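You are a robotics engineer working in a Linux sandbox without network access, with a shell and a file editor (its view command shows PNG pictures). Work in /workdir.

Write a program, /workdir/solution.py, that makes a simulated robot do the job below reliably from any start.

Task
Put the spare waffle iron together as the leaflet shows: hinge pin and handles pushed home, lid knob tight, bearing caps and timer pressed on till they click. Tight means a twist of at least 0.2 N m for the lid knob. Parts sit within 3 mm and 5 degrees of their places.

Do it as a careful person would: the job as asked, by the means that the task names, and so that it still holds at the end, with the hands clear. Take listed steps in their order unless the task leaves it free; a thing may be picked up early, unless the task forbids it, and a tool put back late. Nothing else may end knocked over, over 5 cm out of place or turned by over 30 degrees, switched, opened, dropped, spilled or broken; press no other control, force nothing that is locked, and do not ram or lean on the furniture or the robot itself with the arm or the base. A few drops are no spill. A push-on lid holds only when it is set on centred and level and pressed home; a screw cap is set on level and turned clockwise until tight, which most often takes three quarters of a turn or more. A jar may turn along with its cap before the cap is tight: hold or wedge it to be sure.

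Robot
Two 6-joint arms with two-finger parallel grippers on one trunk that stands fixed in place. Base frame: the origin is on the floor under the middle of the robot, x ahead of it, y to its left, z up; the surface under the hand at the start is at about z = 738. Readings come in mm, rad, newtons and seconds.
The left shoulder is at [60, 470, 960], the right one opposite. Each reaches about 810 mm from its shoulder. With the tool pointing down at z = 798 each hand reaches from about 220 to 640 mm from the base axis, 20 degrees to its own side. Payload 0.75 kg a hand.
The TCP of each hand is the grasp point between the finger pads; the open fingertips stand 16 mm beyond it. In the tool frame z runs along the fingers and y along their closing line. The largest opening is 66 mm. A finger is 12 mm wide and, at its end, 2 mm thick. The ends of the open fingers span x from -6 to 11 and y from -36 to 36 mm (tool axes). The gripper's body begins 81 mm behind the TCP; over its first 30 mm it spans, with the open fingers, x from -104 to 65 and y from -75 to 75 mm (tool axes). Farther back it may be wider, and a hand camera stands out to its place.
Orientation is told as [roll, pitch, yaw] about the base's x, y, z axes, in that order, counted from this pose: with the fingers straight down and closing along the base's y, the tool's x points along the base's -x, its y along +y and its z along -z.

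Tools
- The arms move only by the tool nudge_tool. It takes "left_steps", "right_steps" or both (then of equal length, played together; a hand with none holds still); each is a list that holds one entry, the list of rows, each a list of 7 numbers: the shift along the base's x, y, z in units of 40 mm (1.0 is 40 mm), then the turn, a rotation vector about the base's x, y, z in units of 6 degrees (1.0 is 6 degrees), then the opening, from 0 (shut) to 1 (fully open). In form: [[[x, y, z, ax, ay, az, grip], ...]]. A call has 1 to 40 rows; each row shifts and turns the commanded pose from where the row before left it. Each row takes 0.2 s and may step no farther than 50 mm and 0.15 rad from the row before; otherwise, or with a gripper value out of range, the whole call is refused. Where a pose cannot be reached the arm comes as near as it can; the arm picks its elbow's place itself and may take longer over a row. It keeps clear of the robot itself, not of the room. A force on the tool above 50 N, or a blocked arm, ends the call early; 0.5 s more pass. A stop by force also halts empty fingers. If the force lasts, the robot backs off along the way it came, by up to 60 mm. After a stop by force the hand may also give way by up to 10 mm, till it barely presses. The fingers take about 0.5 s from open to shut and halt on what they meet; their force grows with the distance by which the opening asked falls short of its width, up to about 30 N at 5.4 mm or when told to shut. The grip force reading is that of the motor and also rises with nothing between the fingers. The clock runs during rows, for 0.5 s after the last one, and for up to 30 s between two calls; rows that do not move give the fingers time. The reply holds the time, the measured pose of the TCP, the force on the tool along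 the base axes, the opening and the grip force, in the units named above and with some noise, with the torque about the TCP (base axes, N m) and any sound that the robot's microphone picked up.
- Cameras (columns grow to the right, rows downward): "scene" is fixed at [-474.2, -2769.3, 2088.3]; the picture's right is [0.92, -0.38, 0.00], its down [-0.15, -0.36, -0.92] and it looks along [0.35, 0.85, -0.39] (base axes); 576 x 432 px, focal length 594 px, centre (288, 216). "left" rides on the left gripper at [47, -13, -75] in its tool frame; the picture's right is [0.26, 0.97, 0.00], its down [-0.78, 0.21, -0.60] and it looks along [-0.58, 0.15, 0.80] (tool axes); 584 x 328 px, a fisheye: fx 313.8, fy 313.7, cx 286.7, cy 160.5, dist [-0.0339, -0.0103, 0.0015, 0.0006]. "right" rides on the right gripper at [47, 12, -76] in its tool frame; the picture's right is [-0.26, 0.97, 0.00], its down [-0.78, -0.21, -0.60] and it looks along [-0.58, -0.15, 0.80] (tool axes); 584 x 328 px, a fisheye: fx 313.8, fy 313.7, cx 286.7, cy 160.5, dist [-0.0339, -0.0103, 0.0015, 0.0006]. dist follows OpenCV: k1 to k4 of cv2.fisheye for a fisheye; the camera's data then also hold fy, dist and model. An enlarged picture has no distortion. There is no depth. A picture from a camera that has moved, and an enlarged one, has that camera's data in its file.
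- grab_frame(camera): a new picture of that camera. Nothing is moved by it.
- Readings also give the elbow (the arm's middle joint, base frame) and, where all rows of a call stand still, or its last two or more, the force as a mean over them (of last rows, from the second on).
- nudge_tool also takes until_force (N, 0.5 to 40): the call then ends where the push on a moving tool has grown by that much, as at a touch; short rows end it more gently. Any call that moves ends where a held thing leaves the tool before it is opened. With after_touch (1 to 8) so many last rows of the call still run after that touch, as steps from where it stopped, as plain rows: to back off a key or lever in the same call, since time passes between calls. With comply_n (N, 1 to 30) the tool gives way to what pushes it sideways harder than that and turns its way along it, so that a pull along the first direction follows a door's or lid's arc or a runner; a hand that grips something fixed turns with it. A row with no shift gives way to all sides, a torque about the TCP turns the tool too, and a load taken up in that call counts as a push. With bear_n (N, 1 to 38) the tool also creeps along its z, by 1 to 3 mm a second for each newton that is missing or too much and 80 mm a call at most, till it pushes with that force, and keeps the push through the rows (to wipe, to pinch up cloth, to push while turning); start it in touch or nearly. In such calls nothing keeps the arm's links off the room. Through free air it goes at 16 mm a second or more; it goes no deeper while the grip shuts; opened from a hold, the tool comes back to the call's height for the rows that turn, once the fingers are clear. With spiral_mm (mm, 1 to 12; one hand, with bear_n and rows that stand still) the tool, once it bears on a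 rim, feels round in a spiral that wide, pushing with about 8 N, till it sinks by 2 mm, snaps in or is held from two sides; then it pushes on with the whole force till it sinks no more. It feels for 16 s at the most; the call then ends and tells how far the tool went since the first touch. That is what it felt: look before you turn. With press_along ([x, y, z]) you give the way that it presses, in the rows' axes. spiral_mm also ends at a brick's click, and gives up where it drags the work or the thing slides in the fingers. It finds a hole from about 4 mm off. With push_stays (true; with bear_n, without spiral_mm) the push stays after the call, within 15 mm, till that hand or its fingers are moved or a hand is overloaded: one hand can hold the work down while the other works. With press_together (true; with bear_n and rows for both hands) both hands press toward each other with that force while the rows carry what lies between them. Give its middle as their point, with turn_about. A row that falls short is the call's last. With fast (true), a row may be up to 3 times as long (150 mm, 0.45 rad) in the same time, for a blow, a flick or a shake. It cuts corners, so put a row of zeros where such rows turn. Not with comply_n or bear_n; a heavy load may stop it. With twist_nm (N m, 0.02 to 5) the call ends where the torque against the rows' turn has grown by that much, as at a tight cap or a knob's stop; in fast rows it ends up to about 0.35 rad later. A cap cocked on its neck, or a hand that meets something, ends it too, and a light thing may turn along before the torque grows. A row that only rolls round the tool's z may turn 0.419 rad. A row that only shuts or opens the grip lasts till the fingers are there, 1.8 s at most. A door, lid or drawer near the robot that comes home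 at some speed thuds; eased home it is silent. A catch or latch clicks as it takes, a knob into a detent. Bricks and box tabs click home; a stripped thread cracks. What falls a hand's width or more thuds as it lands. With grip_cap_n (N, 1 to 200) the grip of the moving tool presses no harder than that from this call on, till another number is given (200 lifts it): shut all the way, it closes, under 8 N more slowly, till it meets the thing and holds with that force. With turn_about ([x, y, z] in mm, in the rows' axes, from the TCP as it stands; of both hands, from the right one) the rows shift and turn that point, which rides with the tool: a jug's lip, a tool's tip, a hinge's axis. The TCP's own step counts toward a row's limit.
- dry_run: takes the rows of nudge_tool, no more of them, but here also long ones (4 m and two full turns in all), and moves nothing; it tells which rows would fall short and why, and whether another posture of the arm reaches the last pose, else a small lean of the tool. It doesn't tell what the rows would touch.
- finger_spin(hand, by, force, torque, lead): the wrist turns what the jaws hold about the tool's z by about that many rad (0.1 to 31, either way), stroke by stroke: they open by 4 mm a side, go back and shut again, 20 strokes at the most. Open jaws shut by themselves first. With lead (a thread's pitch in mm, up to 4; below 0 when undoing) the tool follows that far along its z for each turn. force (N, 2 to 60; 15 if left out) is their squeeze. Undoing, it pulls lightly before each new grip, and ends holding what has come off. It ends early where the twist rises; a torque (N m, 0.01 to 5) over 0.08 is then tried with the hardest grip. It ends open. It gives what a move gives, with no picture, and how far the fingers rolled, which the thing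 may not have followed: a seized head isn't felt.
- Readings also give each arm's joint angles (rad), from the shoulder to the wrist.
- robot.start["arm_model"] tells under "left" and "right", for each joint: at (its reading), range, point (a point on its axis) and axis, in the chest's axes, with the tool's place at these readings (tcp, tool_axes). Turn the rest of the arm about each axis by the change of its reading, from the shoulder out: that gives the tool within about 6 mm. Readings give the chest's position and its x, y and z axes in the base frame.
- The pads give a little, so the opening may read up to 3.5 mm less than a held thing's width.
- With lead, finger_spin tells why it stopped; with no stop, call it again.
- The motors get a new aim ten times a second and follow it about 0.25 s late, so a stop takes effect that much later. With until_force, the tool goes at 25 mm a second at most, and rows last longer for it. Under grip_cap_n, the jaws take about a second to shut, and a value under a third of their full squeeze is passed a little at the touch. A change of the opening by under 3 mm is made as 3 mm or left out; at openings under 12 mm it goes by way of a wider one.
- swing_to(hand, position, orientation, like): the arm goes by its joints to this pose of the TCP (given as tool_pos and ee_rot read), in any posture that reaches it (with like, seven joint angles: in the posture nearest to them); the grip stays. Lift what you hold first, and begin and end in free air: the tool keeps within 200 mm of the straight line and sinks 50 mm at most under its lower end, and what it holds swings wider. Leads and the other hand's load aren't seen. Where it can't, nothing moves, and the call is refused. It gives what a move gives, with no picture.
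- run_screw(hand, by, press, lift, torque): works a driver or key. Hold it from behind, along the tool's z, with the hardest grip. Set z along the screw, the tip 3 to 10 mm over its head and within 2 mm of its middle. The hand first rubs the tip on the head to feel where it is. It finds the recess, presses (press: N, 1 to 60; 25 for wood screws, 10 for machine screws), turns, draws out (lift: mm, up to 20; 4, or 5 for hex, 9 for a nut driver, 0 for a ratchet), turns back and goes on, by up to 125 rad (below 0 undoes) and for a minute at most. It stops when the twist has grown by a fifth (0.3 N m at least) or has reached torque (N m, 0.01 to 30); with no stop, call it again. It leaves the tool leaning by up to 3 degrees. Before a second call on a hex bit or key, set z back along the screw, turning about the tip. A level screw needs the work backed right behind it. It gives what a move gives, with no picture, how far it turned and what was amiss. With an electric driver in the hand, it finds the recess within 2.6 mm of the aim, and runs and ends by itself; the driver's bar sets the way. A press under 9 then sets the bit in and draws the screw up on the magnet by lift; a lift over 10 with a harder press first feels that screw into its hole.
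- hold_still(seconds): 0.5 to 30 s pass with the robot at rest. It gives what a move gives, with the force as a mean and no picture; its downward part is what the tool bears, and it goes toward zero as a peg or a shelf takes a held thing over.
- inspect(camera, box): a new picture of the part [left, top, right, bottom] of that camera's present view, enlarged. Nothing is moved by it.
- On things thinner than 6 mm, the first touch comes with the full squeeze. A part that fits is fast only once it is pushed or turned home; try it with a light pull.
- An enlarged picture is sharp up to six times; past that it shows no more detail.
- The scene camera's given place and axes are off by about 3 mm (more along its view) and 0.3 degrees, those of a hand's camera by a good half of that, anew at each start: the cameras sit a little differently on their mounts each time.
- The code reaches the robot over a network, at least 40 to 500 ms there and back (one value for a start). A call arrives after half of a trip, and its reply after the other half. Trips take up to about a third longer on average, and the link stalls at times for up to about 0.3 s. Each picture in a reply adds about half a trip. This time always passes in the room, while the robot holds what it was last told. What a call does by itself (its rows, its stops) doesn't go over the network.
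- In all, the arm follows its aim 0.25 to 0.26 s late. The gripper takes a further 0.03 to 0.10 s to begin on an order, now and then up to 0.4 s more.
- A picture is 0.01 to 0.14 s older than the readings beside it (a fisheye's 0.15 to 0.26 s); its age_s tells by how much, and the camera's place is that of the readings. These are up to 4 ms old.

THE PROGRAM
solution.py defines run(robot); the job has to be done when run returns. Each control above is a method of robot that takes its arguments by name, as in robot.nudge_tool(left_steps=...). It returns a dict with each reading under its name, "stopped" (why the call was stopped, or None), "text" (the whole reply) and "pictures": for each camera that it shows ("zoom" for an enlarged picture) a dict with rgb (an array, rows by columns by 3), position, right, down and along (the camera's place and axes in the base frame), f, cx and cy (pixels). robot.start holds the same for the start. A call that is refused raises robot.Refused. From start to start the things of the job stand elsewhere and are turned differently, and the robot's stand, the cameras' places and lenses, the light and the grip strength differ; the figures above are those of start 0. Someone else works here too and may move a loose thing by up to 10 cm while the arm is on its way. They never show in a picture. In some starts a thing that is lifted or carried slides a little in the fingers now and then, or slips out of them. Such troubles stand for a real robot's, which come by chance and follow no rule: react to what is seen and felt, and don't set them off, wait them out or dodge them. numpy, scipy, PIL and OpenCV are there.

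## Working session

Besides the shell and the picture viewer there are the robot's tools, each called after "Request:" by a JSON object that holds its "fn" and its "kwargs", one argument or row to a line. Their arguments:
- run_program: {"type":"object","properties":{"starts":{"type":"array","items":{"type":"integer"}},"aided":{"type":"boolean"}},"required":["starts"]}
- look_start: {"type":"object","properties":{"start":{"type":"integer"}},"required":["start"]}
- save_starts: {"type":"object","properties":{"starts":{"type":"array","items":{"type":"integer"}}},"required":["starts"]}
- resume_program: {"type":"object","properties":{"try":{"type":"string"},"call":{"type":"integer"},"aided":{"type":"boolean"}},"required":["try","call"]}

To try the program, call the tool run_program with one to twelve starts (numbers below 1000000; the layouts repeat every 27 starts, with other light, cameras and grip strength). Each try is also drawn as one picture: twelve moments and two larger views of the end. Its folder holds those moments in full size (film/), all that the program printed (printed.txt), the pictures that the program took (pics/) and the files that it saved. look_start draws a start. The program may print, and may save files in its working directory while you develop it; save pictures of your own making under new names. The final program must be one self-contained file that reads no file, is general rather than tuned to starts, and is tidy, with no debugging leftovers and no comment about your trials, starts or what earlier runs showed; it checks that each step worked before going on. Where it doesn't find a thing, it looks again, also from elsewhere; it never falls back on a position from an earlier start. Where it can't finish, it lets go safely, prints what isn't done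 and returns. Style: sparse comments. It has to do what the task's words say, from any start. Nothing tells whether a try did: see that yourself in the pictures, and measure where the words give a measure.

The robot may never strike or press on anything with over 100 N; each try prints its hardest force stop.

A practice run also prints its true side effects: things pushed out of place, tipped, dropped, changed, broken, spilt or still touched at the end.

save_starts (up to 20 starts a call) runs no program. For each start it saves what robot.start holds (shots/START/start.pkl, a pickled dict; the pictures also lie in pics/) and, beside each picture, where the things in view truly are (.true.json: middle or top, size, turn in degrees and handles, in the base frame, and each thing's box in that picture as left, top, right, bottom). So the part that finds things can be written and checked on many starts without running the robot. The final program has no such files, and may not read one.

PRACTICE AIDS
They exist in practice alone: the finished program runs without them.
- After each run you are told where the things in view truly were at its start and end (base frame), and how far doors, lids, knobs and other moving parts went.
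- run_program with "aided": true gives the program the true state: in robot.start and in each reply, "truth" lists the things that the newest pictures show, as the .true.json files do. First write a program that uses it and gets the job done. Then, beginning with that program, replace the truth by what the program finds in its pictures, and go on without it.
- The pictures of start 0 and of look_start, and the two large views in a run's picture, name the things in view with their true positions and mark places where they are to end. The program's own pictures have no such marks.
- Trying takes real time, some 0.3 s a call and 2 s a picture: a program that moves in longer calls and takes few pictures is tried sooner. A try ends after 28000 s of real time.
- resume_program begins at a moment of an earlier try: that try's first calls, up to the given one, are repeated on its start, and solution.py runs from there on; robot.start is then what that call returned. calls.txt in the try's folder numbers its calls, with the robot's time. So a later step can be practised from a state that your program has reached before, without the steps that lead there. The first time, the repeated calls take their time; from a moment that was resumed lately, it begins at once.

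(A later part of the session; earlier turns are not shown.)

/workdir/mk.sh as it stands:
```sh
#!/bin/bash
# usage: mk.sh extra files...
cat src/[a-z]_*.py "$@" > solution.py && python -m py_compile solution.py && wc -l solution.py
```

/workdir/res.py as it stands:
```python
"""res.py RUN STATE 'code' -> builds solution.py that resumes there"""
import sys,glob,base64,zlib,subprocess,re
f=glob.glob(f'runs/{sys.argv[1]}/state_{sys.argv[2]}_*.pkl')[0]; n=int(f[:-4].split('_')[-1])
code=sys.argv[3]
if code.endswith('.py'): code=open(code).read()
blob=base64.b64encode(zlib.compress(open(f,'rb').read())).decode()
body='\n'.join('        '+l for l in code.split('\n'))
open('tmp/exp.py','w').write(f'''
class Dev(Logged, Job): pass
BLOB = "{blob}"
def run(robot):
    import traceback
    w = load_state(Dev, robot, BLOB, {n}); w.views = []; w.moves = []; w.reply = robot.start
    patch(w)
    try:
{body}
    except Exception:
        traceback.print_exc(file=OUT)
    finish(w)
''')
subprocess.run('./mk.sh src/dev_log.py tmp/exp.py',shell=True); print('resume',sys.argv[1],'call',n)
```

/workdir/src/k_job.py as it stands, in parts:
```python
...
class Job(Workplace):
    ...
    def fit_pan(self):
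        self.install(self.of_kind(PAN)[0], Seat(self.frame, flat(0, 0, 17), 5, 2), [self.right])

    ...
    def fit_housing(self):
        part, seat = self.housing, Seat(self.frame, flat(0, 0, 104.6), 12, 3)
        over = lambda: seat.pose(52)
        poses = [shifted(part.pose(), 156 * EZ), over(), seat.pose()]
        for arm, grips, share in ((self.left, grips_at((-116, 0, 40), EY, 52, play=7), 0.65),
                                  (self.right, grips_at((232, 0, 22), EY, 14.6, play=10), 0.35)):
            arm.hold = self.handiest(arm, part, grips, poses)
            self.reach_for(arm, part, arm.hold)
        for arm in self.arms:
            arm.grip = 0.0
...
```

```bash
cd /workdir; cut -c1-170 runs/017_start24/out.txt | grep -v "^    v.* \(lid\|handle\|hinge pin\|timer\|lid knob\|bearing cap\|eared grid\|bossed grid\) "
```

```text
#### step 0 fit_pan c258 t499 cpu1
== take drip pan right c258 r 594 tilt 10 slant 0
    v260 r drip pan      ok  m0.69 n260 s 6.9 d(0.9 0.1 -1.8 | -0.2 0.0 0.2) err [ 0.48 -2.38 -2.7 ] 0.8
      adv c266 r F0.0 left 0.7 off (1.2 -1.2 0.9 | -0.1 -0.5 -0.2) w19.0 f[ 4. -1.  4.] dq[ 0.   0.9  1.  -0.5 -0.3  0. ]
    v269 r drip pan      ok  m0.61 n109 s 3.1 d(0.5 0.6 0.4 | 0.8 1.5 -0.5) err [ 2.33 -2.04 -1.16] -0.2
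   held w3.2 (1.7 0.1 1.1 | -0.7 1.6 0.6)
    v273 r drip pan      ok  m0.64 n105 s 8.7 d(-0.8 -0.1 0.1 | -0.2 -2.6 1.5) err [-0.2  -1.03  1.71] 1.1
    v274 l drip pan      ok  m0.69 n386 s12.9 d(1.3 -0.4 -0.1 | -0.4 0.7 -1.0) err [-0.2  -0.23  1.91] 0.3
    v274 l frame         ok  m0.73 n369 s 8.1 d(-1.8 -0.5 1.4 | 0.0 -0.2 -0.1) err [-0.67  0.42 -1.89] -0.4
    v277 r drip pan      ok  m0.65 n102 s 3.7 d(-0.4 -0.2 0.3 | 0.2 -0.1 0.4) err [-0.26 -1.03 -1.26] 1.2
    v277 r frame         ok  m0.78 n 48 s 6.5 d(0.4 0.7 -0.4 | 0.1 -0.1 0.0) err [-0.33  0.32 -2.  ] -0.4
    v278 l drip pan      ok  m0.65 n388 s 6.8 d(-0.2 0.2 0.3 | 0.2 0.6 -0.6) err [-0.59 -1.01 -0.54] 0.8
    v278 l frame         ok  m0.71 n356 s 3.0 d(-0.5 -0.3 0.4 | 0.0 -0.1 0.1) err [-0.37  0.55 -1.88] -0.3
      adv c280 r F0.0 left 8.0 off (-0.2 -0.1 8.0 | -0.1 0.0 0.1) w3.2 f[12.  9. -2.] dq[ 0.2 -0.2  1.6 -0.  -1.4 -0.1]
      adv c281 r F0.0 left 3.7 off (-1.1 0.3 3.7 | 0.2 -0.0 0.3) w3.2 f[2. 0. 4.] dq[ 0.1  1.1  1.  -0.4 -0.7  0.3]
      adv c282 r F0.0 left -0.5 off (-1.6 -0.3 -0.5 | -0.1 0.2 0.3) w3.2 f[-13. -10.   3.] dq[ 0.1  0.9  0.8 -0.5 -1.3  0.5]
      adv c283 r F2.0 left -0.5 off (-0.0 0.1 -0.5 | 0.2 -0.1 -0.0) w3.2 f[-5. -4.  8.] dq[ 0.2  1.4  0.9 -0.8 -0.9  0.3]
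    v284 r drip pan      ok  m0.66 n101 s 1.9 d(-0.5 0.1 1.6 | 1.2 0.3 0.5) err [-0.47 -0.66 -1.99] 0.1
    v284 r frame         ok  m0.69 n 66 s18.0 d(-0.1 -0.1 0.6 | -0.2 0.0 0.2) err [-0.4   0.63 -1.84] -0.3
    v285 l drip pan      ok  m0.64 n387 s 2.3 d(-0.4 0.2 -0.0 | -0.3 -0.1 -0.3) err [-0.52 -0.9  -2.05] -0.1
    v285 l frame         ok  m0.72 n349 s 1.4 d(-0.2 -0.2 0.2 | 0.0 -0.1 0.1) err [-0.4  0.7 -1.8] -0.2
    v290 r drip pan      ok  m0.79 n308 s 1.3 d(0.8 -1.9 0.4 | 0.4 -0.9 -0.4) err [ 0.33  0.66 -2.48] -0.6
    v290 r frame         ok  m0.76 n174 s 9.1 d(1.0 -1.3 0.2 | -0.1 -0.0 -0.4) err [-0.49  0.54 -1.82] -0.3
    v291 l drip pan      ok  m0.66 n386 s19.0 d(-1.5 1.0 -0.0 | 0.6 1.0 0.1) err [-0.    0.03 -2.34] -0.5
   REPORT c291 drip pan vs seat (0.2 -1.4 0.5 | 0.7 -0.3 -0.2) truth [405.0, -123.0, 783.0] z[767.0, 799.0] yaw 96.0
## saved s1 291
#### step 1 fit_block c291 t560 cpu6
== take bearing block left c291 r 491 tilt 20 slant 0
    v293 l bearing block ok  m0.71 n201 s 0.3 d(-0.0 0.1 0.5 | -0.0 0.0 0.1) err [-0.3   1.1  -2.42] 0.1
    v293 l housing       ok  m0.59 n 63 s 1.5 d(0.5 -0.0 0.3 | -0.0 -0.0 0.2) err [-0.76  0.58 -2.29] 0.6
    v293 l frame         ok  m0.75 n280 s 7.0 d(1.6 -0.1 -0.1 | 0.1 0.1 0.0) err [-0.49  0.33 -1.93] -0.3
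    v293 l drip pan      BAD m0.61 n 79 s70.7 d(2.5 3.3 -0.3 | -0.2 0.8 0.1) err [-0.12 -0.2  -2.37] -0.5
      adv c298 l F0.0 left -0.4 off (0.2 -0.2 -0.4 | 0.0 0.0 0.3) w53.8 f[-8.  8.  2.] dq[ 0.2  0.7 -0.6 -0.3  0.3  0.3]
    v301 l bearing block ok  m0.81 n205 s 0.2 d(-0.6 0.0 0.2 | 0.0 0.3 -0.2) err [ 0.5   2.16 -2.02] -0.3
   held w37.0 (-0.3 0.0 -0.3 | 0.0 -0.1 0.1)
    v304 l bearing block ok  m0.76 n238 s 0.1 d(0.1 0.0 0.1 | -0.1 -0.3 -0.1) err [ 0.99  0.99 -1.21] 0.1
    v304 l drip pan      ok  m0.70 n292 s 9.3 d(1.1 -0.3 0.9 | -0.6 0.4 -0.1) err [-0.15 -0.05 -2.46] -0.5
    v304 l frame         ok  m0.74 n316 s 5.3 d(0.8 0.7 -0.7 | -0.0 -0.1 0.1) err [-0.35  0.16 -2.1 ] -0.2
    v305 r bearing block ok  m0.74 n199 s 2.1 d(-0.4 0.8 0.8 | 0.4 0.3 -0.1) err [ 0.82  1.1  -0.81] 0.0
    v305 r drip pan      ok  m0.80 n125 s15.4 d(1.3 -0.6 0.5 | -0.2 0.1 0.2) err [-0.31  0.27 -2.  ] -0.5
    v305 r frame         ok  m0.77 n305 s 5.1 d(-0.1 1.3 -0.4 | 0.0 0.1 0.1) err [-0.11  0.2  -1.94] -0.2
    v310 l bearing block ok  m0.79 n238 s 0.4 d(-0.4 -0.1 0.2 | -0.2 0.3 0.1) err [ 0.18  1.12 -0.97] -0.1
    v310 l drip pan      ok  m0.68 n262 s 7.5 d(0.9 0.7 0.8 | -0.2 0.1 -0.3) err [-0.4   0.3  -1.94] -0.6
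    v310 l frame         ok  m0.78 n310 s 2.7 d(0.1 0.2 -0.5 | -0.0 -0.1 0.1) err [-0.05  0.21 -1.96] -0.2
    v311 r bearing block ok  m0.77 n203 s 4.3 d(0.8 -0.0 -0.5 | 0.2 -0.0 -0.1) err [ 0.39  0.47 -1.28] -0.1
    v311 r drip pan      ok  m0.72 n131 s13.4 d(0.2 -0.1 0.2 | -0.0 0.2 0.1) err [-0.48  0.37 -1.7 ] -0.6
    v311 r frame         ok  m0.74 n292 s 4.8 d(-0.3 0.6 -1.0 | -0.2 0.1 0.1) err [ 0.03  0.21 -1.86] -0.2
      adv c313 l F0.0 left 13.6 off (0.8 -0.7 13.6 | -0.1 -0.1 0.2) w37.0 f[ 4. -4.  3.] dq[-0.2  0.8  0.1  0.3  0.1 -0.6]
      adv c314 l F0.0 left 11.9 off (1.5 -1.2 11.9 | -0.2 -0.4 0.1) w37.0 f[ 0. -1.  4.] dq[-0.3  1.1  0.3  0.5  0.  -0.5]
      adv c315 l F0.0 left 10.6 off (1.2 -1.0 10.6 | -0.2 -0.3 0.0) w37.0 f[ 5. -4.  8.] dq[-0.2  1.1  0.2  0.4 -0.  -0.4]
      adv c316 l F0.0 left 10.5 off (1.3 -1.0 10.5 | -0.2 -0.3 0.0) w37.0 f[ 4. -5. 10.] dq[-0.2  1.2  0.4  0.5 -0.2 -0.5]
      adv c317 l F2.0 left 10.3 off (1.2 -0.9 10.3 | -0.3 -0.2 -0.0) w37.0 f[ 2. -3. 10.] dq[-0.2  1.4  0.4 -0.2  0.2 -0.2]
      adv c318 l F4.7 left 4.3 off (-0.4 0.5 4.3 | 0.2 -0.2 0.0) w37.0 f[ 4. -6.  4.] dq[-0.2  1.5 -0.  -0.5  1.  -0.2]
      adv c319 l F4.7 left 0.1 off (-0.1 -0.4 0.1 | 0.4 -0.2 -0.1) w37.0 f[-2.  1.  7.] dq[-0.4  1.4  0.5 -0.1  0.2 -0.6]
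      adv c320 l F8.3 left -0.1 off (-0.3 0.3 -0.1 | 0.3 -0.4 -0.2) w37.0 f[ 3. -2. 10.] dq[-0.4  1.7  0.6 -0.7  0.5 -0.6]
    v321 l bearing block ok  m0.79 n218 s 0.2 d(-0.7 -0.1 0.6 | -0.1 -0.0 0.2) err [ 0.88  0.44 -1.63] -0.2
    v321 l drip pan      ok  m0.70 n245 s 2.8 d(0.4 0.3 -0.2 | -0.0 0.0 -0.2) err [ 0.55  0.38 -1.73] -0.6
    v321 l frame         ok  m0.79 n309 s 5.4 d(0.1 0.5 -0.4 | -0.0 -0.0 0.2) err [ 0.09  0.22 -1.86] -0.1
    v322 r bearing block ok  m0.78 n158 s 1.0 d(0.3 -0.0 -0.3 | 0.3 0.1 -0.3) err [ 0.89  0.05 -1.74] -0.3
    v322 r drip pan      ok  m0.74 n138 s10.3 d(0.2 -0.1 0.2 | -0.1 0.1 0.2) err [ 0.44  0.44 -1.61] -0.6
    v322 r frame         ok  m0.74 n260 s 5.9 d(-0.4 0.7 -1.0 | -0.2 0.1 0.1) err [ 0.16  0.24 -1.83] -0.1
    v327 l bearing block ok  m0.77 n283 s 0.6 d(-1.3 -0.2 1.4 | 0.2 0.1 0.0) err [ 0.85  1.29 -1.06] -0.1
    v328 r bearing block ok  m0.81 n228 s 1.7 d(0.6 -0.2 -0.7 | 0.3 0.0 -0.4) err [ 0.83  0.78 -1.89] -0.3
   REPORT c328 bearing block vs seat (-0.3 -0.2 -0.0 | 0.3 0.1 -0.2) truth [388.0, 25.0, 861.0] z[841.0, 881.0] yaw -84.0
## saved s2 328
#### step 2 fit_block c328 t626 cpu13
== take bearing block right c328 r 509 tilt 0 slant 0
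    v330 r bearing block ok  m0.77 n190 s 0.5 d(0.2 -0.0 0.6 | 0.0 0.0 0.1) err [ 0.79 -1.12 -2.4 ] 0.0
      adv c336 r F0.0 left 1.8 off (-0.1 0.6 1.8 | 0.2 0.1 0.1) w54.0 f[ 1. -1.  4.] dq[ 0.3  0.6  1.1 -0.  -0.8  0.1]
      adv c337 r F0.0 left 0.3 off (0.1 0.5 0.3 | 0.2 0.1 0.1) w54.0 f[ 3. -1.  4.] dq[ 0.3  0.6  1.2 -0.3 -0.9  0.4]
    v340 r bearing block ok  m0.82 n181 s 0.2 d(0.3 0.2 0.1 | 0.2 -0.3 0.0) err [ 0.6  -0.82 -2.29] 0.1
   held w37.0 (0.2 -0.1 -0.4 | 0.2 0.2 -0.0)
    v343 r bearing block ok  m0.80 n199 s 0.2 d(0.1 0.1 0.1 | 0.3 -0.3 -0.2) err [ 0.07  0.02 -1.56] 0.0
    v343 r bearing block ok  m0.81 n104 s 4.3 d(-0.3 -1.3 1.0 | -0.2 -0.1 -0.2) err [ 0.42  0.74 -1.62] -0.5
    v343 r drip pan      ok  m0.70 n257 s10.7 d(-0.3 1.2 -0.1 | 0.0 -0.1 0.2) err [ 0.11  0.5  -1.67] -0.6
    v343 r frame         ok  m0.75 n333 s 4.2 d(-0.3 0.3 0.2 | 0.1 0.2 0.1) err [-0.06  0.43 -1.92] -0.1
    v344 l bearing block ok  m0.79 n242 s 0.9 d(0.3 0.0 0.4 | -0.4 0.3 0.2) err [ 0.56 -0.08 -1.47] 0.1
    v344 l frame         ok  m0.75 n219 s 5.6 d(1.0 -0.3 -0.0 | -0.2 -0.1 0.0) err [-0.08  0.41 -1.82] -0.1
    v349 r bearing block ok  m0.81 n200 s 0.2 d(0.2 0.0 0.1 | 0.1 -0.2 -0.1) err [ 0.21 -0.12 -1.26] -0.3
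    v349 r drip pan      ok  m0.74 n224 s 5.4 d(0.1 0.5 -0.1 | -0.0 0.0 0.2) err [ 0.06  0.52 -1.63] -0.5
    v349 r frame         ok  m0.74 n341 s 5.7 d(-0.2 0.6 0.2 | 0.1 0.1 -0.1) err [-0.04  0.45 -1.85] -0.1
    v350 l bearing block ok  m0.79 n243 s 1.0 d(0.1 0.2 0.0 | -0.1 0.0 0.3) err [ 0.23 -0.16 -1.24] -0.1
    v350 l frame         ok  m0.74 n225 s 4.0 d(0.6 0.0 -0.2 | -0.1 0.0 0.1) err [-0.05  0.44 -1.76] -0.1
      adv c352 r F0.0 left 12.7 off (0.3 -0.2 12.7 | -0.1 -0.1 0.1) w37.0 f[1. 1. 4.] dq[ 0.1  0.6  1.   0.4 -0.8 -0. ]
      adv c353 r F0.0 left 9.1 off (0.4 0.1 9.1 | -0.1 -0.1 0.1) w37.0 f[2. 1. 4.] dq[ 0.   0.5  1.   0.4 -0.8 -0.1]
      adv c354 r F0.0 left 5.8 off (0.3 -0.0 5.8 | -0.1 -0.1 0.1) w37.0 f[3. 0. 4.] dq[ 0.   0.6  1.   0.4 -0.8 -0.1]
      adv c355 r F0.0 left 3.0 off (0.6 0.1 3.0 | -0.1 -0.1 -0.1) w37.0 f[3. 1. 5.] dq[ 0.   0.6  1.1  0.4 -0.9 -0.2]
      adv c356 r F0.0 left 0.3 off (0.6 0.0 0.3 | -0.1 0.0 -0.1) w37.0 f[3. 0. 4.] dq[ 0.1  0.5  1.2  0.4 -1.1 -0.1]
      adv c357 r F2.0 left -0.2 off (0.6 0.0 -0.2 | -0.1 -0.2 -0.1) w37.0 f[6. 5. 7.] dq[ 0.   0.3  1.1  0.4 -0.8 -0.2]
      adv c358 r F4.7 left -0.2 off (0.5 -0.1 -0.2 | -0.0 -0.2 0.1) w37.0 f[ 5.  2. 10.] dq[ 0.1  1.   1.3  0.4 -0.6 -0.1]
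      adv c359 r F8.3 left -0.2 off (0.5 -0.2 -0.2 | 0.2 -0.2 0.2) w37.0 f[ 7.  4. 17.] dq[ 0.2  1.5  1.4  0.1 -0.4  0.3]
    v360 r bearing block ok  m0.79 n177 s 0.2 d(0.6 -0.0 0.2 | 0.1 -1.0 -0.2) err [ 0.2  -0.44 -1.94] -0.2
    v360 r drip pan      ok  m0.77 n222 s 4.6 d(-0.0 0.5 -0.5 | 0.0 0.1 0.1) err [ 0.01  0.5  -1.68] -0.5
    v360 r frame         ok  m0.74 n349 s 1.5 d(-0.0 0.3 -0.1 | 0.1 0.0 0.0) err [-0.02  0.44 -1.81] -0.1
    v361 l bearing block ok  m0.84 n164 s 1.5 d(-0.6 -0.0 -0.2 | -0.0 0.9 0.4) err [ 0.18 -0.01 -1.95] 0.0
    v361 l drip pan      BAD m0.26 n 26 s 0.0 d(0.0 -0.0 -0.0 | -0.0 0.0 -0.0) err [ 0.01  0.5  -1.71] -0.5
    v361 l frame         ok  m0.72 n172 s 6.3 d(0.7 0.3 -0.4 | -0.1 0.1 0.1) err [-0.03  0.42 -1.72] -0.1
    v366 r bearing block ok  m0.79 n251 s 0.5 d(0.4 0.2 1.5 | 0.4 0.1 0.0) err [-0.15 -0.06 -0.9 ] -0.1
    v367 l bearing block ok  m0.82 n214 s 1.0 d(-0.4 0.3 -1.0 | 0.1 -0.2 0.2) err [ 0.06  0.3  -1.86] -0.0
   REPORT c367 bearing block vs seat (-0.1 0.5 0.0 | 0.4 0.0 0.1) truth [420.0, -273.0, 861.0] z[841.0, 881.0] yaw -84.0
## saved s3 367
#### step 3 fit_housing c367 t689 cpu17
    v369 l housing       ok  m0.75 n323 s 3.8 d(-2.6 0.2 0.9 | -0.0 0.0 0.3) err [-0.2   2.85 -1.87] 0.9
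      adv c375 l F0.0 left 1.0 off (0.3 -0.0 1.1 | -0.0 -0.2 -0.1) w66.0 f[3. 1. 4.] dq[ 0.3  0.8  0.3  0.2 -0.2  0.4]
      adv c376 l F0.0 left -1.3 off (-0.8 -0.2 -1.2 | 0.0 0.2 0.0) w66.0 f[-5.  0.  3.] dq[ 0.4  0.5  0.2  0.3 -0.4  0.2]
    v378 r housing       ok  m0.68 n190 s 3.0 d(-0.5 0.2 -0.8 | -0.1 0.0 -0.4) err [ 0.02  3.   -1.96] 0.5
    v378 r frame         ok  m0.85 n248 s 6.0 d(-1.0 1.1 -0.7 | 0.0 0.0 0.2) err [-0.03  0.56 -1.73] -0.1
    v378 r drip pan      ok  m0.78 n 96 s11.0 d(0.2 -0.2 -0.3 | 0.0 -0.1 0.1) err [ 0.01  0.63 -1.68] -0.5
      adv c382 r F0.0 left -0.1 off (1.0 0.4 0.0 | -0.0 -0.0 0.0) w35.0 f[ -8. -16.   3.] dq[ 0.3  1.  -0.4 -0.4 -0.3  0.2]
    v385 l housing       ok  m0.74 n377 s 1.3 d(-0.5 -0.2 1.0 | 0.5 -0.1 0.6) err [-0.03  3.46  1.18] 0.1
    v386 r housing       ok  m0.63 n144 s 4.6 d(-1.2 0.8 -1.4 | -0.0 0.1 -0.4) err [0.34 4.   0.28] -0.1
    v386 r frame         ok  m0.83 n197 s 2.0 d(0.3 -0.1 0.5 | -0.0 -0.1 -0.0) err [-0.15  0.63 -1.69] -0.1
    v386 r drip pan      ok  m0.66 n 33 s 1.7 d(0.0 -0.0 -0.1 | 0.0 -0.0 0.0) err [-0.11  0.72 -1.64] -0.5
    v389 l housing       ok  m0.72 n376 s 0.8 d(0.1 -0.0 0.8 | -0.4 -0.2 0.0) err [0.11 1.32 2.32] -0.2
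    v389 l frame         ok  m0.71 n106 s 6.2 d(-0.7 -0.6 -1.6 | -0.0 -0.1 -0.1) err [-0.13  0.63 -1.81] -0.1
    v389 l drip pan      ok  m0.73 n 84 s11.0 d(0.6 -0.0 -0.7 | 0.1 0.0 0.2) err [-0.1   0.75 -1.73] -0.5
    v389 l bearing block ok  m0.71 n 54 s 3.7 d(-0.3 0.6 0.0 | -0.1 -0.1 0.1) err [ 0.76  1.18 -1.93] -0.4
    v390 r housing       ok  m0.54 n144 s 7.6 d(-1.1 -1.4 -1.0 | -0.1 -0.3 0.1) err [-0.26  0.4   2.77] -0.2
   REPORT c390 housing vs seat (1.5 -0.6 53.0 | -0.5 -0.9 0.9) truth [409.0, -166.0, 930.0] z[902.0, 959.0] yaw -83.0
    v392 l housing       ok  m0.74 n375 s 0.5 d(0.1 0.1 0.7 | 0.1 -0.0 -0.0) err [0.44 1.06 1.14] -0.0
    v392 l frame         ok  m0.71 n131 s 7.5 d(0.0 -0.5 -0.9 | 0.0 -0.2 -0.1) err [-0.21  0.66 -1.91] -0.1
    v392 l drip pan      ok  m0.68 n 99 s 5.6 d(0.2 -0.2 -0.2 | 0.0 0.0 0.1) err [-0.17  0.82 -1.84] -0.5
    v392 l bearing block ok  m0.63 n 72 s 4.5 d(0.2 -0.2 1.2 | -0.1 0.1 0.1) err [ 0.58  1.34 -1.85] -0.4
    v393 r housing       ok  m0.62 n145 s 3.5 d(-0.2 0.2 -1.2 | -0.0 -0.2 -0.0) err [0.73 0.88 0.7 ] -0.0
   REPORT c393 housing vs seat (1.4 3.2 26.0 | 0.3 0.3 0.1) truth [411.0, -166.0, 903.0] z[877.0, 929.0] yaw -84.0
    v395 l housing       ok  m0.74 n377 s 0.4 d(0.1 0.3 0.5 | -0.0 -0.0 0.1) err [0.43 0.36 2.57] -0.2
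    v395 l frame         ok  m0.70 n118 s 4.6 d(0.1 0.0 -0.8 | 0.0 -0.1 0.1) err [-0.22  0.66 -1.97] -0.1
    v395 l drip pan      ok  m0.66 n102 s12.4 d(-0.4 -0.6 0.7 | -0.1 0.1 0.1) err [-0.14  0.81 -1.9 ] -0.5
    v395 l bearing block ok  m0.63 n 93 s 2.0 d(0.3 0.1 0.6 | -0.0 0.0 0.1) err [ 0.58  1.33 -1.89] -0.4
    v396 r housing       ok  m0.66 n146 s 2.7 d(-0.2 -0.2 -0.5 | -0.0 -0.3 -0.1) err [0.12 0.4  2.52] -0.3
    v396 r bearing block ok  m0.82 n 27 s 2.0 d(0.0 0.6 0.4 | 0.1 -0.1 0.1) err [ 0.19  0.45 -2.  ] 0.0
   REPORT c396 housing vs seat (1.5 -0.6 17.7 | 0.0 0.4 -0.3) truth [408.0, -166.0, 894.0] z[867.0, 922.0] yaw -84.0
   REPORT c397 housing vs seat (1.1 -1.6 12.5 | -0.3 -0.2 -0.1) truth [407.0, -166.0, 889.0] z[863.0, 915.0] yaw -84.0
   REPORT c398 housing vs seat (-0.7 0.2 11.4 | 0.0 0.0 -0.1) truth [409.0, -164.0, 888.0] z[862.0, 914.0] yaw -84.0
   REPORT c399 housing vs seat (-1.1 0.1 9.1 | -0.0 -0.1 0.1) truth [408.0, -164.0, 886.0] z[860.0, 912.0] yaw -84.0
   REPORT c400 housing vs seat (-0.8 0.6 7.7 | 0.2 0.1 0.1) truth [409.0, -164.0, 884.0] z[858.0, 910.0] yaw -84.0
   REPORT c401 housing vs seat (-1.2 0.9 4.8 | 0.3 0.1 0.2) truth [409.0, -164.0, 882.0] z[856.0, 908.0] yaw -84.0
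   REPORT c402 housing vs seat (-0.5 0.6 3.0 | 0.2 0.0 0.1) truth [409.0, -164.0, 880.0] z[854.0, 906.0] yaw -84.0
    v404 l housing       ok  m0.73 n365 s 0.5 d(-0.1 0.1 0.3 | -0.1 0.1 0.0) err [ 0.06  0.83 -0.46] 0.1
    v404 l frame         ok  m0.71 n118 s 8.0 d(-0.3 0.2 -1.3 | -0.0 -0.0 0.0) err [-0.16  0.68 -1.96] -0.1
    v404 l drip pan      ok  m0.65 n109 s11.8 d(-0.5 -0.5 0.8 | -0.0 0.0 0.0) err [-0.07  0.8  -1.87] -0.5
    v404 l bearing block ok  m0.77 n143 s 3.0 d(0.2 0.2 0.8 | -0.1 0.1 0.2) err [ 0.58  0.37 -1.84] -0.3
    v405 r housing       ok  m0.66 n143 s 3.6 d(-0.3 0.3 -0.8 | -0.0 -0.2 0.0) err [-0.21  0.84 -0.69] 0.1
    v405 r frame         ok  m0.74 n152 s 8.6 d(-0.1 0.6 0.2 | 0.0 0.1 -0.1) err [-0.14  0.72 -2.03] -0.1
    v405 r bearing block ok  m0.83 n 38 s 6.8 d(0.3 0.8 -0.0 | -0.0 -0.0 0.1) err [ 0.38  0.4  -2.21] 0.0
   REPORT c405 housing vs seat (-0.8 0.3 2.6 | 0.2 -0.1 0.1) truth [409.0, -164.0, 880.0] z[855.0, 905.0] yaw -84.0
    v415 l housing       ok  m0.73 n274 s 2.7 d(-1.2 0.3 3.2 | -0.2 0.0 0.2) err [-0.55  1.12 -1.33] 0.1
    v415 l frame         ok  m0.69 n216 s 5.7 d(-0.5 0.0 -1.5 | -0.0 0.1 0.1) err [-0.13  0.75 -2.22] -0.1
    v415 l drip pan      ok  m0.66 n 96 s24.7 d(-0.5 0.4 0.5 | 0.0 0.1 -0.0) err [-0.06  0.84 -2.08] -0.5
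    v415 l bearing block ok  m0.68 n106 s 3.4 d(0.0 0.2 0.7 | -0.1 0.1 0.1) err [ 0.6   0.42 -1.93] -0.3
    v416 r housing       ok  m0.68 n193 s 2.3 d(-0.6 -0.0 -0.8 | 0.3 -0.2 -0.0) err [-0.54  0.94 -1.71] 0.0
    v416 r bearing block ok  m0.77 n 77 s 1.8 d(0.3 -0.4 0.3 | -0.2 -0.0 -0.2) err [ 0.24  0.41 -2.24] 0.0
   REPORT c416 housing vs seat (-0.9 0.3 1.8 | 0.1 0.0 0.2) truth [409.0, -164.0, 880.0] z[855.0, 904.0] yaw -84.0
## saved s4 416
```

View /workdir/runs/017_start24/film.png

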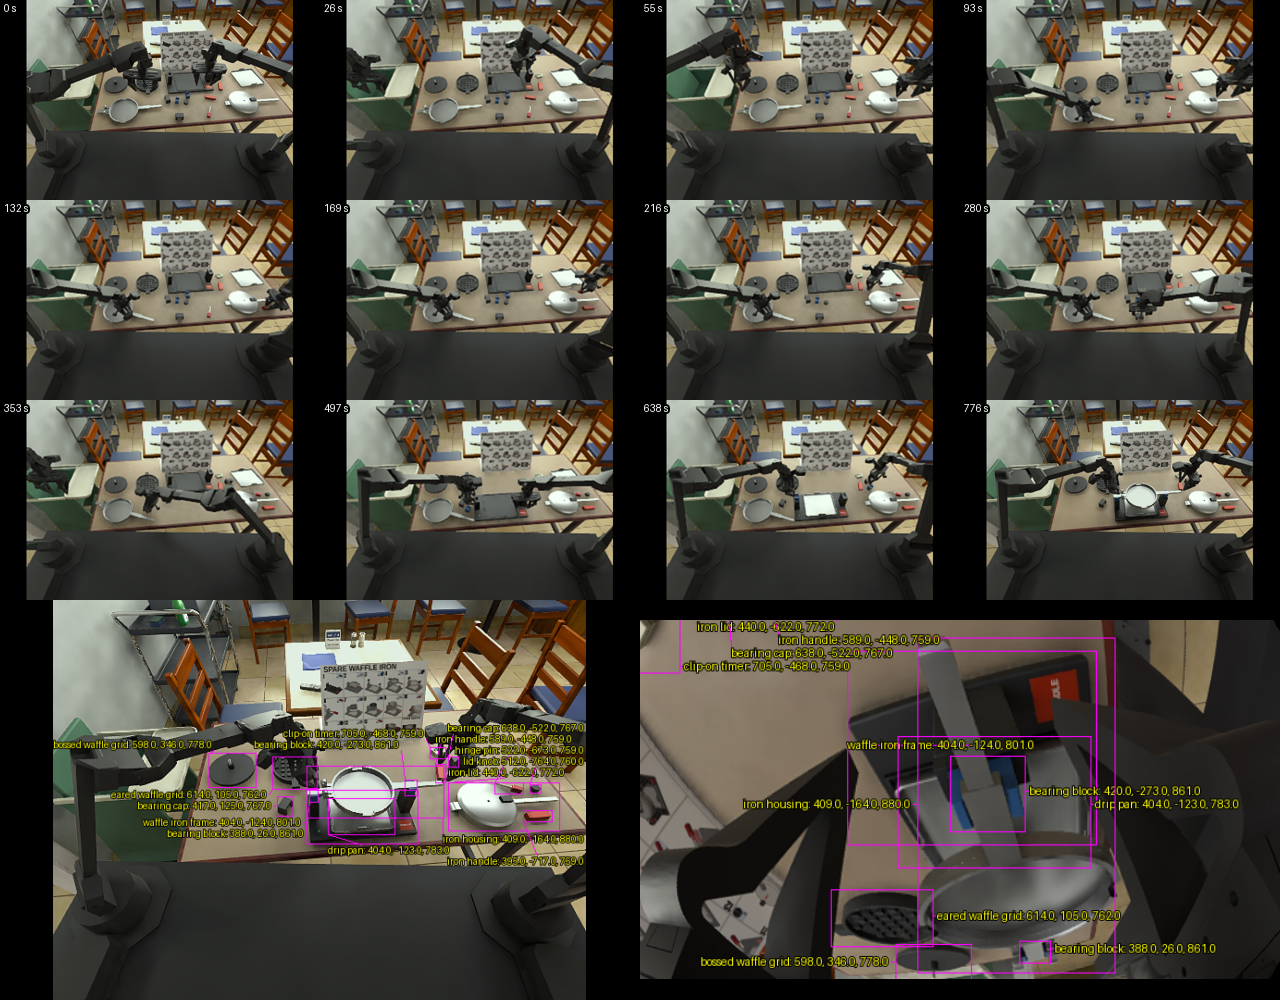

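```bash
cd /workdir && sed -i 's/flat(0, 0, 104.6)/flat(0, 0, 106)/; s/flat(0, 0, 17), 5, 2/flat(0, 0, 18), 5, 2/' src/k_job.py && python res.py 017_start24 s4 'run_steps(w, 4, 6)'; cat > lg.sh <<'E'
#!/bin/bash
# lg.sh RUN [regex of kinds to show views for]
awk -v pat="${2:-XXX}" '/^    v[0-9]/ { if ($0 ~ pat || $0 ~ /BAD/) print; next } {print}' runs/$1/out.txt | cut -c1-${3:-175}
E
chmod +x lg.sh
```

```text
2253 solution.py
resume 017_start24 call 416
```

Request:
{"fn": "resume_program", "kwargs": {
  "try": "017_start24",
  "call": 416,
  "aided": true
}}

```text
start 24: the program ran to its end; ended at 982 s after 126 calls; force stops 0; side effects: none; picture: runs/018_start24/film.png
truly, at the start (base frame, mm): waffle iron frame middle [633.0, -211.0, 801.0], turned -84.0 degrees; drip pan middle [691.0, -685.0, 765.0], turned -79.0 degrees; bearing block middle [437.0, -111.0, 769.0], turned -101.0 degrees; bearing block middle [483.0, -187.0, 769.0], turned -83.0 degrees; iron housing middle [367.0, 201.0, 774.0], turned -83.0 degrees; eared waffle grid middle [614.0, 105.0, 762.0], turned -84.0 degrees; bossed waffle grid middle [598.0, 346.0, 778.0], turned -77.0 degrees; iron lid middle [440.0, -622.0, 772.0], turned -85.0 degrees; hinge pin middle [359.0, -319.0, 759.0], turned -109.0 degrees; iron handle middle [478.0, -350.0, 759.0], turned -101.0 degrees; iron handle middle [589.0, -448.0, 759.0], turned -9.0 degrees; bearing cap middle [454.0, -45.0, 767.0], turned -74.0 degrees; bearing cap middle [315.0, -118.0, 767.0], turned -178.0 degrees; lid knob middle [429.0, -172.0, 760.0], turned 180.0 degrees; clip-on timer middle [705.0, -468.0, 759.0], turned -68.0 degrees
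truly, at the end (base frame, mm): waffle iron frame middle [403.0, -98.0, 801.0], turned -84.0 degrees; drip pan middle [404.0, -98.0, 783.0], turned 95.0 degrees; bearing block middle [417.0, -248.0, 861.0], turned -84.0 degrees; iron housing middle [406.0, -138.0, 880.0], turned -84.0 degrees; eared waffle grid middle [614.0, 105.0, 762.0], turned -84.0 degrees; bossed waffle grid middle [598.0, 346.0, 778.0], turned -77.0 degrees; iron lid middle [440.0, -622.0, 772.0], turned -85.0 degrees; hinge pin middle [522.0, -673.0, 759.0], turned -23.0 degrees; iron handle middle [395.0, -717.0, 759.0], turned 97.0 degrees; iron handle middle [425.0, -332.0, 875.0], turned -85.0 degrees; bearing cap middle [388.0, 51.0, 871.0], turned -85.0 degrees; bearing cap middle [418.0, -248.0, 871.0], turned -83.0 degrees; lid knob middle [512.0, -764.0, 760.0], turned 97.0 degrees; clip-on timer middle [705.0, -468.0, 759.0], turned -68.0 degrees
```

```bash
cd /workdir && ./lg.sh 018_start24 "bearing cap|handle"
```

```text
#### step 4 fit_cap c416 t776 cpu1
== take bearing cap left c416 r 494 tilt 0 slant 0
    v418 l bearing cap   ok  m0.79 n145 s 2.0 d(-0.2 0.4 -0.7 | -0.0 0.0 0.3) err [-0.41  1.53 -2.66] 0.5
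      adv c422 l F0.0 left -2.1 off (-0.2 0.1 -2.1 | -0.2 -0.2 -0.0) w63.0 f[ 4. -3.  3.] dq[ 0.3  0.7  0.2 -0.   0.   0.1]
    v425 l bearing cap   ok  m0.74 n165 s 3.9 d(-0.1 -0.3 0.7 | 1.0 -1.2 0.2) err [ 0.61  1.46 -2.56] 0.6
   held w47.8 (-0.1 -0.4 -2.1 | -0.9 -1.3 -0.2)
    v428 l bearing cap   ok  m0.71 n195 s 1.5 d(-0.5 -0.3 1.0 | 0.2 0.2 -0.1) err [-0.64  2.25 -0.57] 0.7
    v429 r bearing cap   ok  m0.69 n235 s12.1 d(0.7 0.1 0.1 | -0.3 1.4 -0.8) err [-0.84  1.52 -0.72] 0.4
    v432 l bearing cap   ok  m0.68 n194 s 3.5 d(-0.3 -0.1 1.2 | 0.2 -0.7 0.2) err [ 0.01  0.61 -1.57] 0.1
    v433 r bearing cap   ok  m0.71 n231 s 8.2 d(0.2 -0.3 0.3 | -0.1 1.0 -0.6) err [-0.32  0.63 -1.46] -0.2
      adv c435 l F0.0 left 27.6 off (-0.7 -0.1 27.7 | -0.3 0.2 0.1) w47.8 f[ 12. -15.   5.] dq[-0.   0.3 -0.1  0.1  0.2  0.4]
      adv c436 l F0.0 left 26.2 off (0.4 0.0 26.2 | -0.4 0.0 0.6) w47.8 f[-6.  8.  4.] dq[ 0.1  1.   0.4 -0.1 -0.4 -0.1]
      adv c437 l F0.0 left 22.8 off (0.2 -0.2 22.8 | -0.2 0.1 0.2) w47.8 f[ 1. -1.  3.] dq[ 0.2  0.7  0.3  0.  -0.3 -0. ]
      adv c438 l F0.0 left 17.6 off (-0.1 0.3 17.6 | -0.1 0.2 0.1) w47.8 f[ 4. -5.  2.] dq[ 0.2  0.7  0.6 -0.  -0.3  0. ]
      adv c439 l F0.0 left 13.9 off (-0.6 -0.0 13.9 | -0.1 0.1 0.1) w47.8 f[ 4. -4.  4.] dq[ 0.1  0.8  0.6 -0.  -0.4 -0. ]
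      adv c440 l F0.0 left 10.9 off (-0.1 0.4 10.9 | -0.2 0.2 0.1) w47.8 f[-0.  1.  3.] dq[ 0.2  0.9  0.6 -0.1 -0.5  0.1]
      adv c441 l F0.0 left 8.1 off (-0.2 0.3 8.1 | -0.3 0.1 0.2) w47.8 f[ 2. -3.  4.] dq[ 0.2  1.   0.4 -0.1 -0.2 -0. ]
      adv c442 l F0.0 left 3.0 off (-0.3 -0.3 3.0 | -0.2 0.0 0.1) w47.8 f[-2.  4.  2.] dq[ 0.1  0.8 -0.2 -0.   0.1  0. ]
      adv c443 l F0.0 left 2.1 off (-0.3 -0.4 2.1 | -0.4 -0.1 0.1) w47.8 f[ 1. -1.  5.] dq[ 0.1  1.1  0.2 -0.  -0.4 -0. ]
      adv c444 l F2.0 left 2.0 off (-0.5 -0.2 2.0 | -0.2 -0.2 0.0) w47.8 f[-8. 10.  3.] dq[ 0.   1.3  0.2  0.1 -0.1 -0. ]
      adv c445 l F4.7 left 1.9 off (-0.4 -0.3 1.9 | -0.2 -0.2 -0.1) w47.8 f[-3.  3.  8.] dq[-0.1  1.6  0.5  0.1 -0.2  0.1]
      adv c446 l F8.3 left 1.8 off (-0.3 -0.2 1.8 | -0.2 -0.2 -0.2) w47.8 f[-5.  4. 14.] dq[-0.1  2.1  0.7 -0.1 -0.1  0.2]
      adv c447 l F13.3 left 1.4 off (-0.1 -0.3 1.4 | -0.1 -0.5 0.0) w47.8 f[ 5. -8. 22.] dq[-0.2  2.8  0.9 -0.1  0.1  0.2]
      adv c448 l F19.9 left 1.3 off (-0.4 -0.0 1.3 | 0.2 -1.0 -0.2) w47.8 f[-8.  9. 21.] dq[-0.4  3.7  1.2 -0.   0.2 -0.2]
   !! call 449 nudge_tool {'heard': 'snap'}
      adv c449 l F28.9 left 0.0 off (-0.7 -0.1 0.0 | 0.3 -1.2 -0.3) w47.8 f[ 4. -8. 35.] dq[-0.5  4.8  1.6 -0.4  0.4 -0.3]
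      adv c450 l F34.0 left -0.2 off (-0.7 -0.2 -0.2 | 0.6 -1.5 -0.3) w47.8 f[-3.  1. 36.] dq[-0.6  5.3  2.1 -0.3  0.4 -0.5]
    v451 l bearing cap   ok  m0.78 n166 s 2.3 d(0.1 0.2 0.9 | -1.2 -0.8 -0.1) err [-0.11  1.06 -1.41] 0.5
    v452 r bearing cap   ok  m0.71 n164 s 5.3 d(0.2 -0.2 -0.1 | -0.2 0.9 -0.3) err [-0.37  1.28 -1.82] 0.4
    v457 l bearing cap   ok  m0.80 n183 s 5.4 d(-2.2 0.2 1.2 | 1.0 3.9 -0.0) err [-0.22  2.92 -1.36] 0.8
    v458 r bearing cap   ok  m0.69 n248 s13.1 d(0.6 -0.8 0.1 | -0.6 -1.4 -0.2) err [-0.6   2.72 -1.34] 0.7
   REPORT c458 bearing cap vs seat (-1.7 -0.2 0.8 | 0.6 3.1 -0.2) truth [389.0, 25.0, 871.0] z[853.0, 889.0] yaw -85.0
## saved s5 458
#### step 5 fit_cap c458 t844 cpu4
== take bearing cap right c458 r 582 tilt 10 slant 0
    v460 r bearing cap   ok  m0.73 n149 s 6.2 d(0.3 -0.0 0.2 | 0.0 -0.1 0.1) err [ 0.18 -1.04 -2.44] -0.4
    v460 r handle        ok  m0.85 n 26 s 0.7 d(-0.4 0.2 -0.0 | 0.0 0.0 0.0) err [ 0.29 -0.55 -2.55] 0.1
      adv c466 r F0.0 left -0.1 off (-0.4 -0.5 -0.2 | 0.1 0.1 0.0) w62.8 f[-18.   1.   3.] dq[ 0.6  0.4  0.6 -0.6 -0.9  0.8]
    v469 r bearing cap   ok  m0.71 n173 s 4.9 d(-0.5 0.0 0.3 | 1.2 1.7 -1.1) err [ 0.61 -1.19 -2.34] -1.3
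   held w47.8 (0.0 0.3 -0.2 | 1.2 -1.5 0.8)
    v472 r bearing cap   ok  m0.75 n197 s 5.7 d(0.7 0.3 1.1 | -0.7 -0.4 0.6) err [-0.22 -1.75  0.4 ] -0.5
    v473 l bearing cap   ok  m0.54 n283 s 5.5 d(-0.6 -0.8 -1.1 | -0.4 -0.7 0.4) err [-0.32 -1.4  -0.08] -0.2
    v476 r bearing cap   ok  m0.72 n198 s 3.2 d(0.4 0.1 1.1 | 0.0 0.4 0.1) err [ 0.23  0.17 -1.66] -0.3
    v477 l bearing cap   ok  m0.52 n282 s 1.8 d(-0.3 -0.3 -0.1 | -0.0 -0.5 -0.0) err [ 0.32 -0.04 -1.77] -0.3
      adv c479 r F0.0 left 28.9 off (-1.2 -0.2 28.9 | -0.2 -0.1 -0.2) w47.8 f[2. 1. 5.] dq[ 0.6  0.6  0.7 -0.2 -0.6  0.2]
      adv c480 r F0.0 left 27.2 off (-0.9 0.0 27.2 | -0.2 -0.1 -0.1) w47.8 f[-3. -1.  8.] dq[ 0.4  0.7  0.9  0.1 -1.1 -0.2]
      adv c481 r F0.0 left 26.5 off (-0.2 -0.6 26.5 | -0.2 -0.2 -0.3) w47.8 f[7. 3. 5.] dq[ 0.5  0.8  1.1  0.1 -1.1 -0.3]
      adv c482 r F2.0 left 22.6 off (-0.5 -0.7 22.6 | -0.3 -0.2 0.0) w47.8 f[2. 1. 4.] dq[ 0.5  0.6  0.8 -0.1 -0.4  0.1]
      adv c483 r F2.0 left 18.4 off (-0.4 -0.4 18.4 | -0.4 -0.0 0.2) w47.8 f[2. 0. 4.] dq[ 0.4  0.4  0.8  0.  -0.7  0.1]
      adv c484 r F2.0 left 14.2 off (-0.8 -1.0 14.2 | -0.4 -0.3 0.1) w47.8 f[3. 2. 5.] dq[ 0.4  0.7  0.7  0.1 -0.3  0.1]
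      adv c485 r F2.0 left 9.2 off (-0.7 -1.0 9.2 | -0.6 0.1 0.2) w47.8 f[-5. -2.  2.] dq[ 0.4  0.4  0.5  0.1 -0.7  0.1]
      adv c486 r F2.0 left 4.7 off (-0.8 -1.2 4.7 | -0.4 -0.3 0.2) w47.8 f[3. 2. 5.] dq[ 0.4  0.7  0.7  0.1 -0.2  0.1]
      adv c487 r F2.0 left 1.3 off (-0.8 -1.1 1.3 | -0.5 -0.0 0.2) w47.8 f[-8. -3.  5.] dq[ 0.5  0.6  0.5  0.1 -0.8  0.1]
      adv c488 r F2.0 left 1.1 off (-0.3 -0.8 1.1 | -0.5 -0.1 0.1) w47.8 f[-5. -3. 10.] dq[ 0.4  0.8  0.8  0.2 -1.2 -0.1]
      adv c489 r F4.7 left 1.1 off (-0.1 -0.7 1.1 | -0.3 -0.3 0.1) w47.8 f[-4. -2. 14.] dq[ 0.4  1.1  1.2 -0.2 -0.9  0. ]
      adv c490 r F8.3 left 1.1 off (0.0 -0.7 1.1 | -0.3 -0.3 0.3) w47.8 f[-1. -1. 18.] dq[ 0.5  1.4  1.2 -0.6 -0.9  0.2]
      adv c491 r F13.3 left 1.0 off (0.0 -0.7 1.0 | -0.5 -0.5 0.5) w47.8 f[ 1.  0. 21.] dq[ 0.3  1.9  1.4 -0.8 -0.8  0.1]
      adv c492 r F19.9 left 0.7 off (-0.0 -0.6 0.7 | -1.2 -0.8 1.0) w47.8 f[-1.  1. 27.] dq[-0.   2.5  1.9 -0.6 -0.7 -0.1]
   !! call 493 nudge_tool {'heard': 'snap'}
      adv c493 r F28.9 left -0.3 off (-0.3 -0.7 -0.2 | -1.7 -0.9 0.9) w47.8 f[ 2.  3. 34.] dq[-0.3  3.2  2.5 -0.9 -0.4 -0.8]
      adv c494 r F34.0 left -0.5 off (-0.3 -0.7 -0.5 | -2.1 -1.1 1.0) w47.8 f[ 4.  5. 39.] dq[-0.5  3.7  2.8 -0.9 -0.2 -1.2]
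    v495 r bearing cap   ok  m0.73 n173 s 4.4 d(-1.0 -0.6 0.9 | 0.1 3.1 -1.5) err [ 0.2  -0.14 -1.65] -1.6
    v495 r bearing cap   ok  m0.60 n 23 s 3.4 d(-0.2 0.8 -0.1 | 0.3 0.0 0.1) err [-0.28  2.75 -1.29] 0.7
    v496 l bearing cap   ok  m0.56 n200 s 4.8 d(-0.3 -0.1 0.1 | -1.1 0.0 0.6) err [ 0.32  0.03 -1.54] -1.1
    v501 r bearing cap   ok  m0.76 n179 s 1.0 d(0.9 -0.8 1.3 | -0.1 0.6 1.2) err [-0.2  -0.19 -0.98] 0.0
    v502 l bearing cap   ok  m0.61 n234 s 1.3 d(-0.4 0.4 -0.2 | -0.0 0.1 -0.3) err [ 0.1   0.11 -1.3 ] -0.2
   REPORT c502 bearing cap vs seat (0.4 -0.3 0.6 | -0.1 0.6 0.9) truth [419.0, -273.0, 871.0] z[853.0, 889.0] yaw -83.0
## saved s6 502
#### step 6 fit_handle c502 t919 cpu8
== take handle right c502 r 537 tilt 0 slant 0
    v504 r handle        ok  m0.88 n181 s 5.7 d(0.1 0.1 -0.0 | 0.0 -0.1 -0.1) err [ 0.33 -0.48 -2.32] -0.0
      adv c509 r F0.0 left -0.2 off (0.2 -0.6 -0.2 | -0.1 0.3 0.0) w40.0 f[-2. -1.  4.] dq[-0.   0.5  1.2  0.7 -0.8 -0.3]
    v512 r handle        ok  m0.81 n189 s 3.4 d(1.0 0.5 0.6 | 1.4 -1.3 -0.2) err [ 1.   -0.62 -1.09] -0.1
   held w22.8 (-0.5 -0.2 -1.0 | 1.3 1.3 0.2)
    v515 r handle        ok  m0.81 n183 s 0.9 d(0.2 -0.1 0.8 | 0.1 -0.3 0.0) err [ 0.68 -1.22  0.27] -0.1
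    v515 r bearing cap   ok  m0.65 n125 s 9.2 d(1.5 -0.9 0.5 | -0.3 -0.9 -0.4) err [ 0.04 -0.07 -1.21] -0.4
    v516 l handle        ok  m0.78 n186 s 9.4 d(0.5 -1.3 -0.8 | -0.3 1.1 -0.1) err [ 0.96 -1.64  0.32] -0.1
    v516 l bearing cap   ok  m0.72 n 65 s 1.8 d(-0.2 0.1 0.2 | -0.2 0.0 -0.0) err [ 0.14 -0.   -1.27] -0.4
    v521 r handle        ok  m0.80 n183 s 0.7 d(0.2 0.1 0.1 | 0.1 -0.5 -0.1) err [ 0.12 -1.35  0.04] 0.0
    v521 r bearing cap   ok  m0.73 n145 s14.2 d(0.9 -0.1 0.0 | 0.1 1.1 -0.3) err [ 0.17 -0.07 -1.33] -0.4
    v522 l handle        ok  m0.76 n158 s 6.9 d(-0.1 -0.0 -0.6 | -0.3 1.0 0.1) err [ 0.04 -0.93  0.06] 0.1
    v522 l bearing cap   ok  m0.69 n 95 s 4.6 d(-0.2 0.1 0.4 | -0.0 -0.1 0.0) err [ 0.16  0.02 -1.29] -0.4
      adv c524 r F0.0 left 71.4 off (8.3 -70.9 0.2 | 0.0 -0.3 0.1) w22.8 f[ 8.  1. -3.] dq[ 0.4 -1.1  0.9  0.1 -0.8  0.5]
      adv c525 r F0.0 left 68.3 off (7.1 -67.9 0.3 | -0.1 -0.1 0.0) w22.8 f[1. 0. 0.] dq[ 0.4 -0.4  0.7  0.2 -0.7  0.3]
      adv c526 r F0.0 left 67.7 off (7.8 -67.3 -0.4 | -0.1 -0.1 0.0) w22.8 f[-10.  -3.   3.] dq[ 0.8  0.4  0.5  0.2 -0.6  0.8]
      adv c527 r F2.0 left 67.2 off (7.6 -66.8 -0.5 | 0.3 0.0 -0.3) w22.8 f[ 1. -6.  3.] dq[ 1.6 -0.1  0.7  1.2 -0.7  0.7]
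      adv c528 r F4.7 left 54.3 off (5.5 -54.0 -0.4 | 1.3 0.2 -0.3) w22.8 f[ 6. -3. -2.] dq[ 1.3 -0.8  0.9  1.4 -0.7  0. ]
      adv c529 r F4.7 left 46.0 off (4.2 -45.8 -0.4 | 1.7 0.2 -1.0) w22.8 f[-3. -6. -2.] dq[ 2.2 -0.2  0.2  1.  -0.6  0.4]
      adv c530 r F4.7 left 37.2 off (3.4 -37.1 -0.1 | 2.0 0.4 -1.3) w22.8 f[-10.  -9.   2.] dq[ 2.3  0.4  0.4  0.6 -0.8  0.4]
      adv c531 r F4.7 left 31.9 off (3.3 -31.7 0.0 | 1.7 0.4 -1.7) w22.8 f[ -7. -11.   4.] dq[ 2.7  0.4  0.4  0.9 -0.8  0.3]
      adv c532 r F4.7 left 21.9 off (2.3 -21.8 0.6 | 2.1 0.2 -1.5) w22.8 f[-7. -7.  2.] dq[ 2.2  0.5  0.3  0.5 -0.6  0.1]
      adv c533 r F4.7 left 12.7 off (0.8 -12.7 0.6 | 1.9 0.2 -1.3) w22.8 f[-8. -9.  4.] dq[ 2.2  0.6  0.2  0.8 -0.6  0.2]
      adv c534 r F4.7 left -5.5 off (-2.2 5.3 1.1 | 2.3 0.1 -1.0) w22.8 f[-7. -5.  2.] dq[ 1.   0.6  0.2  0.4 -0.3 -0.4]
    v535 r handle        ok  m0.77 n172 s 1.9 d(0.9 0.0 0.2 | 0.5 -3.7 0.1) err [ 0.14 -0.8   0.72] -0.9
    v535 r bearing cap   ok  m0.45 n116 s 9.4 d(0.8 0.2 -0.9 | 0.1 0.2 0.0) err [  1.24 -25.08  -1.39] -0.4
    v535 r frame         BAD m0.17 n134 s 1.8 d(0.4 -0.0 -0.0 | 0.0 -0.0 0.0) err [  0.88 -25.15  -1.96] -0.1
    v536 l handle        ok  m0.84 n126 s10.3 d(-1.3 -0.0 -1.7 | -0.7 0.9 -0.1) err [-0.15  0.31 -0.18] -1.0
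    v536 l bearing cap   BAD m0.31 n162 s 6.3 d(0.4 -0.1 0.2 | 0.2 -0.2 0.1) err [  1.25 -25.19  -1.43] -0.5
    v536 l frame         BAD m0.08 n 37 s 0.2 d(0.0 0.1 0.0 | -0.0 -0.0 0.0) err [  0.88 -25.17  -1.96] -0.1
    v541 r handle        ok  m0.80 n185 s12.9 d(-6.0 -0.8 1.9 | 1.5 -3.1 -1.0) err [ 0.67 -0.53  0.23] 0.0
    v541 r bearing cap   BAD m0.32 n163 s 6.6 d(-0.1 -0.9 0.1 | -0.1 -0.1 -0.2) err [  1.25 -25.19  -1.45] -0.5
    v542 l handle        ok  m0.82 n197 s 8.6 d(-1.6 0.2 -1.9 | -1.0 1.8 -0.3) err [ 0.74  0.83 -1.75] -0.1
   REPORT c542 handle vs seat (-7.0 -0.6 -0.0 | 0.6 -1.7 -1.1) truth [425.0, -332.0, 875.0] z[865.0, 885.0] yaw -85.0
## saved s7 542
```

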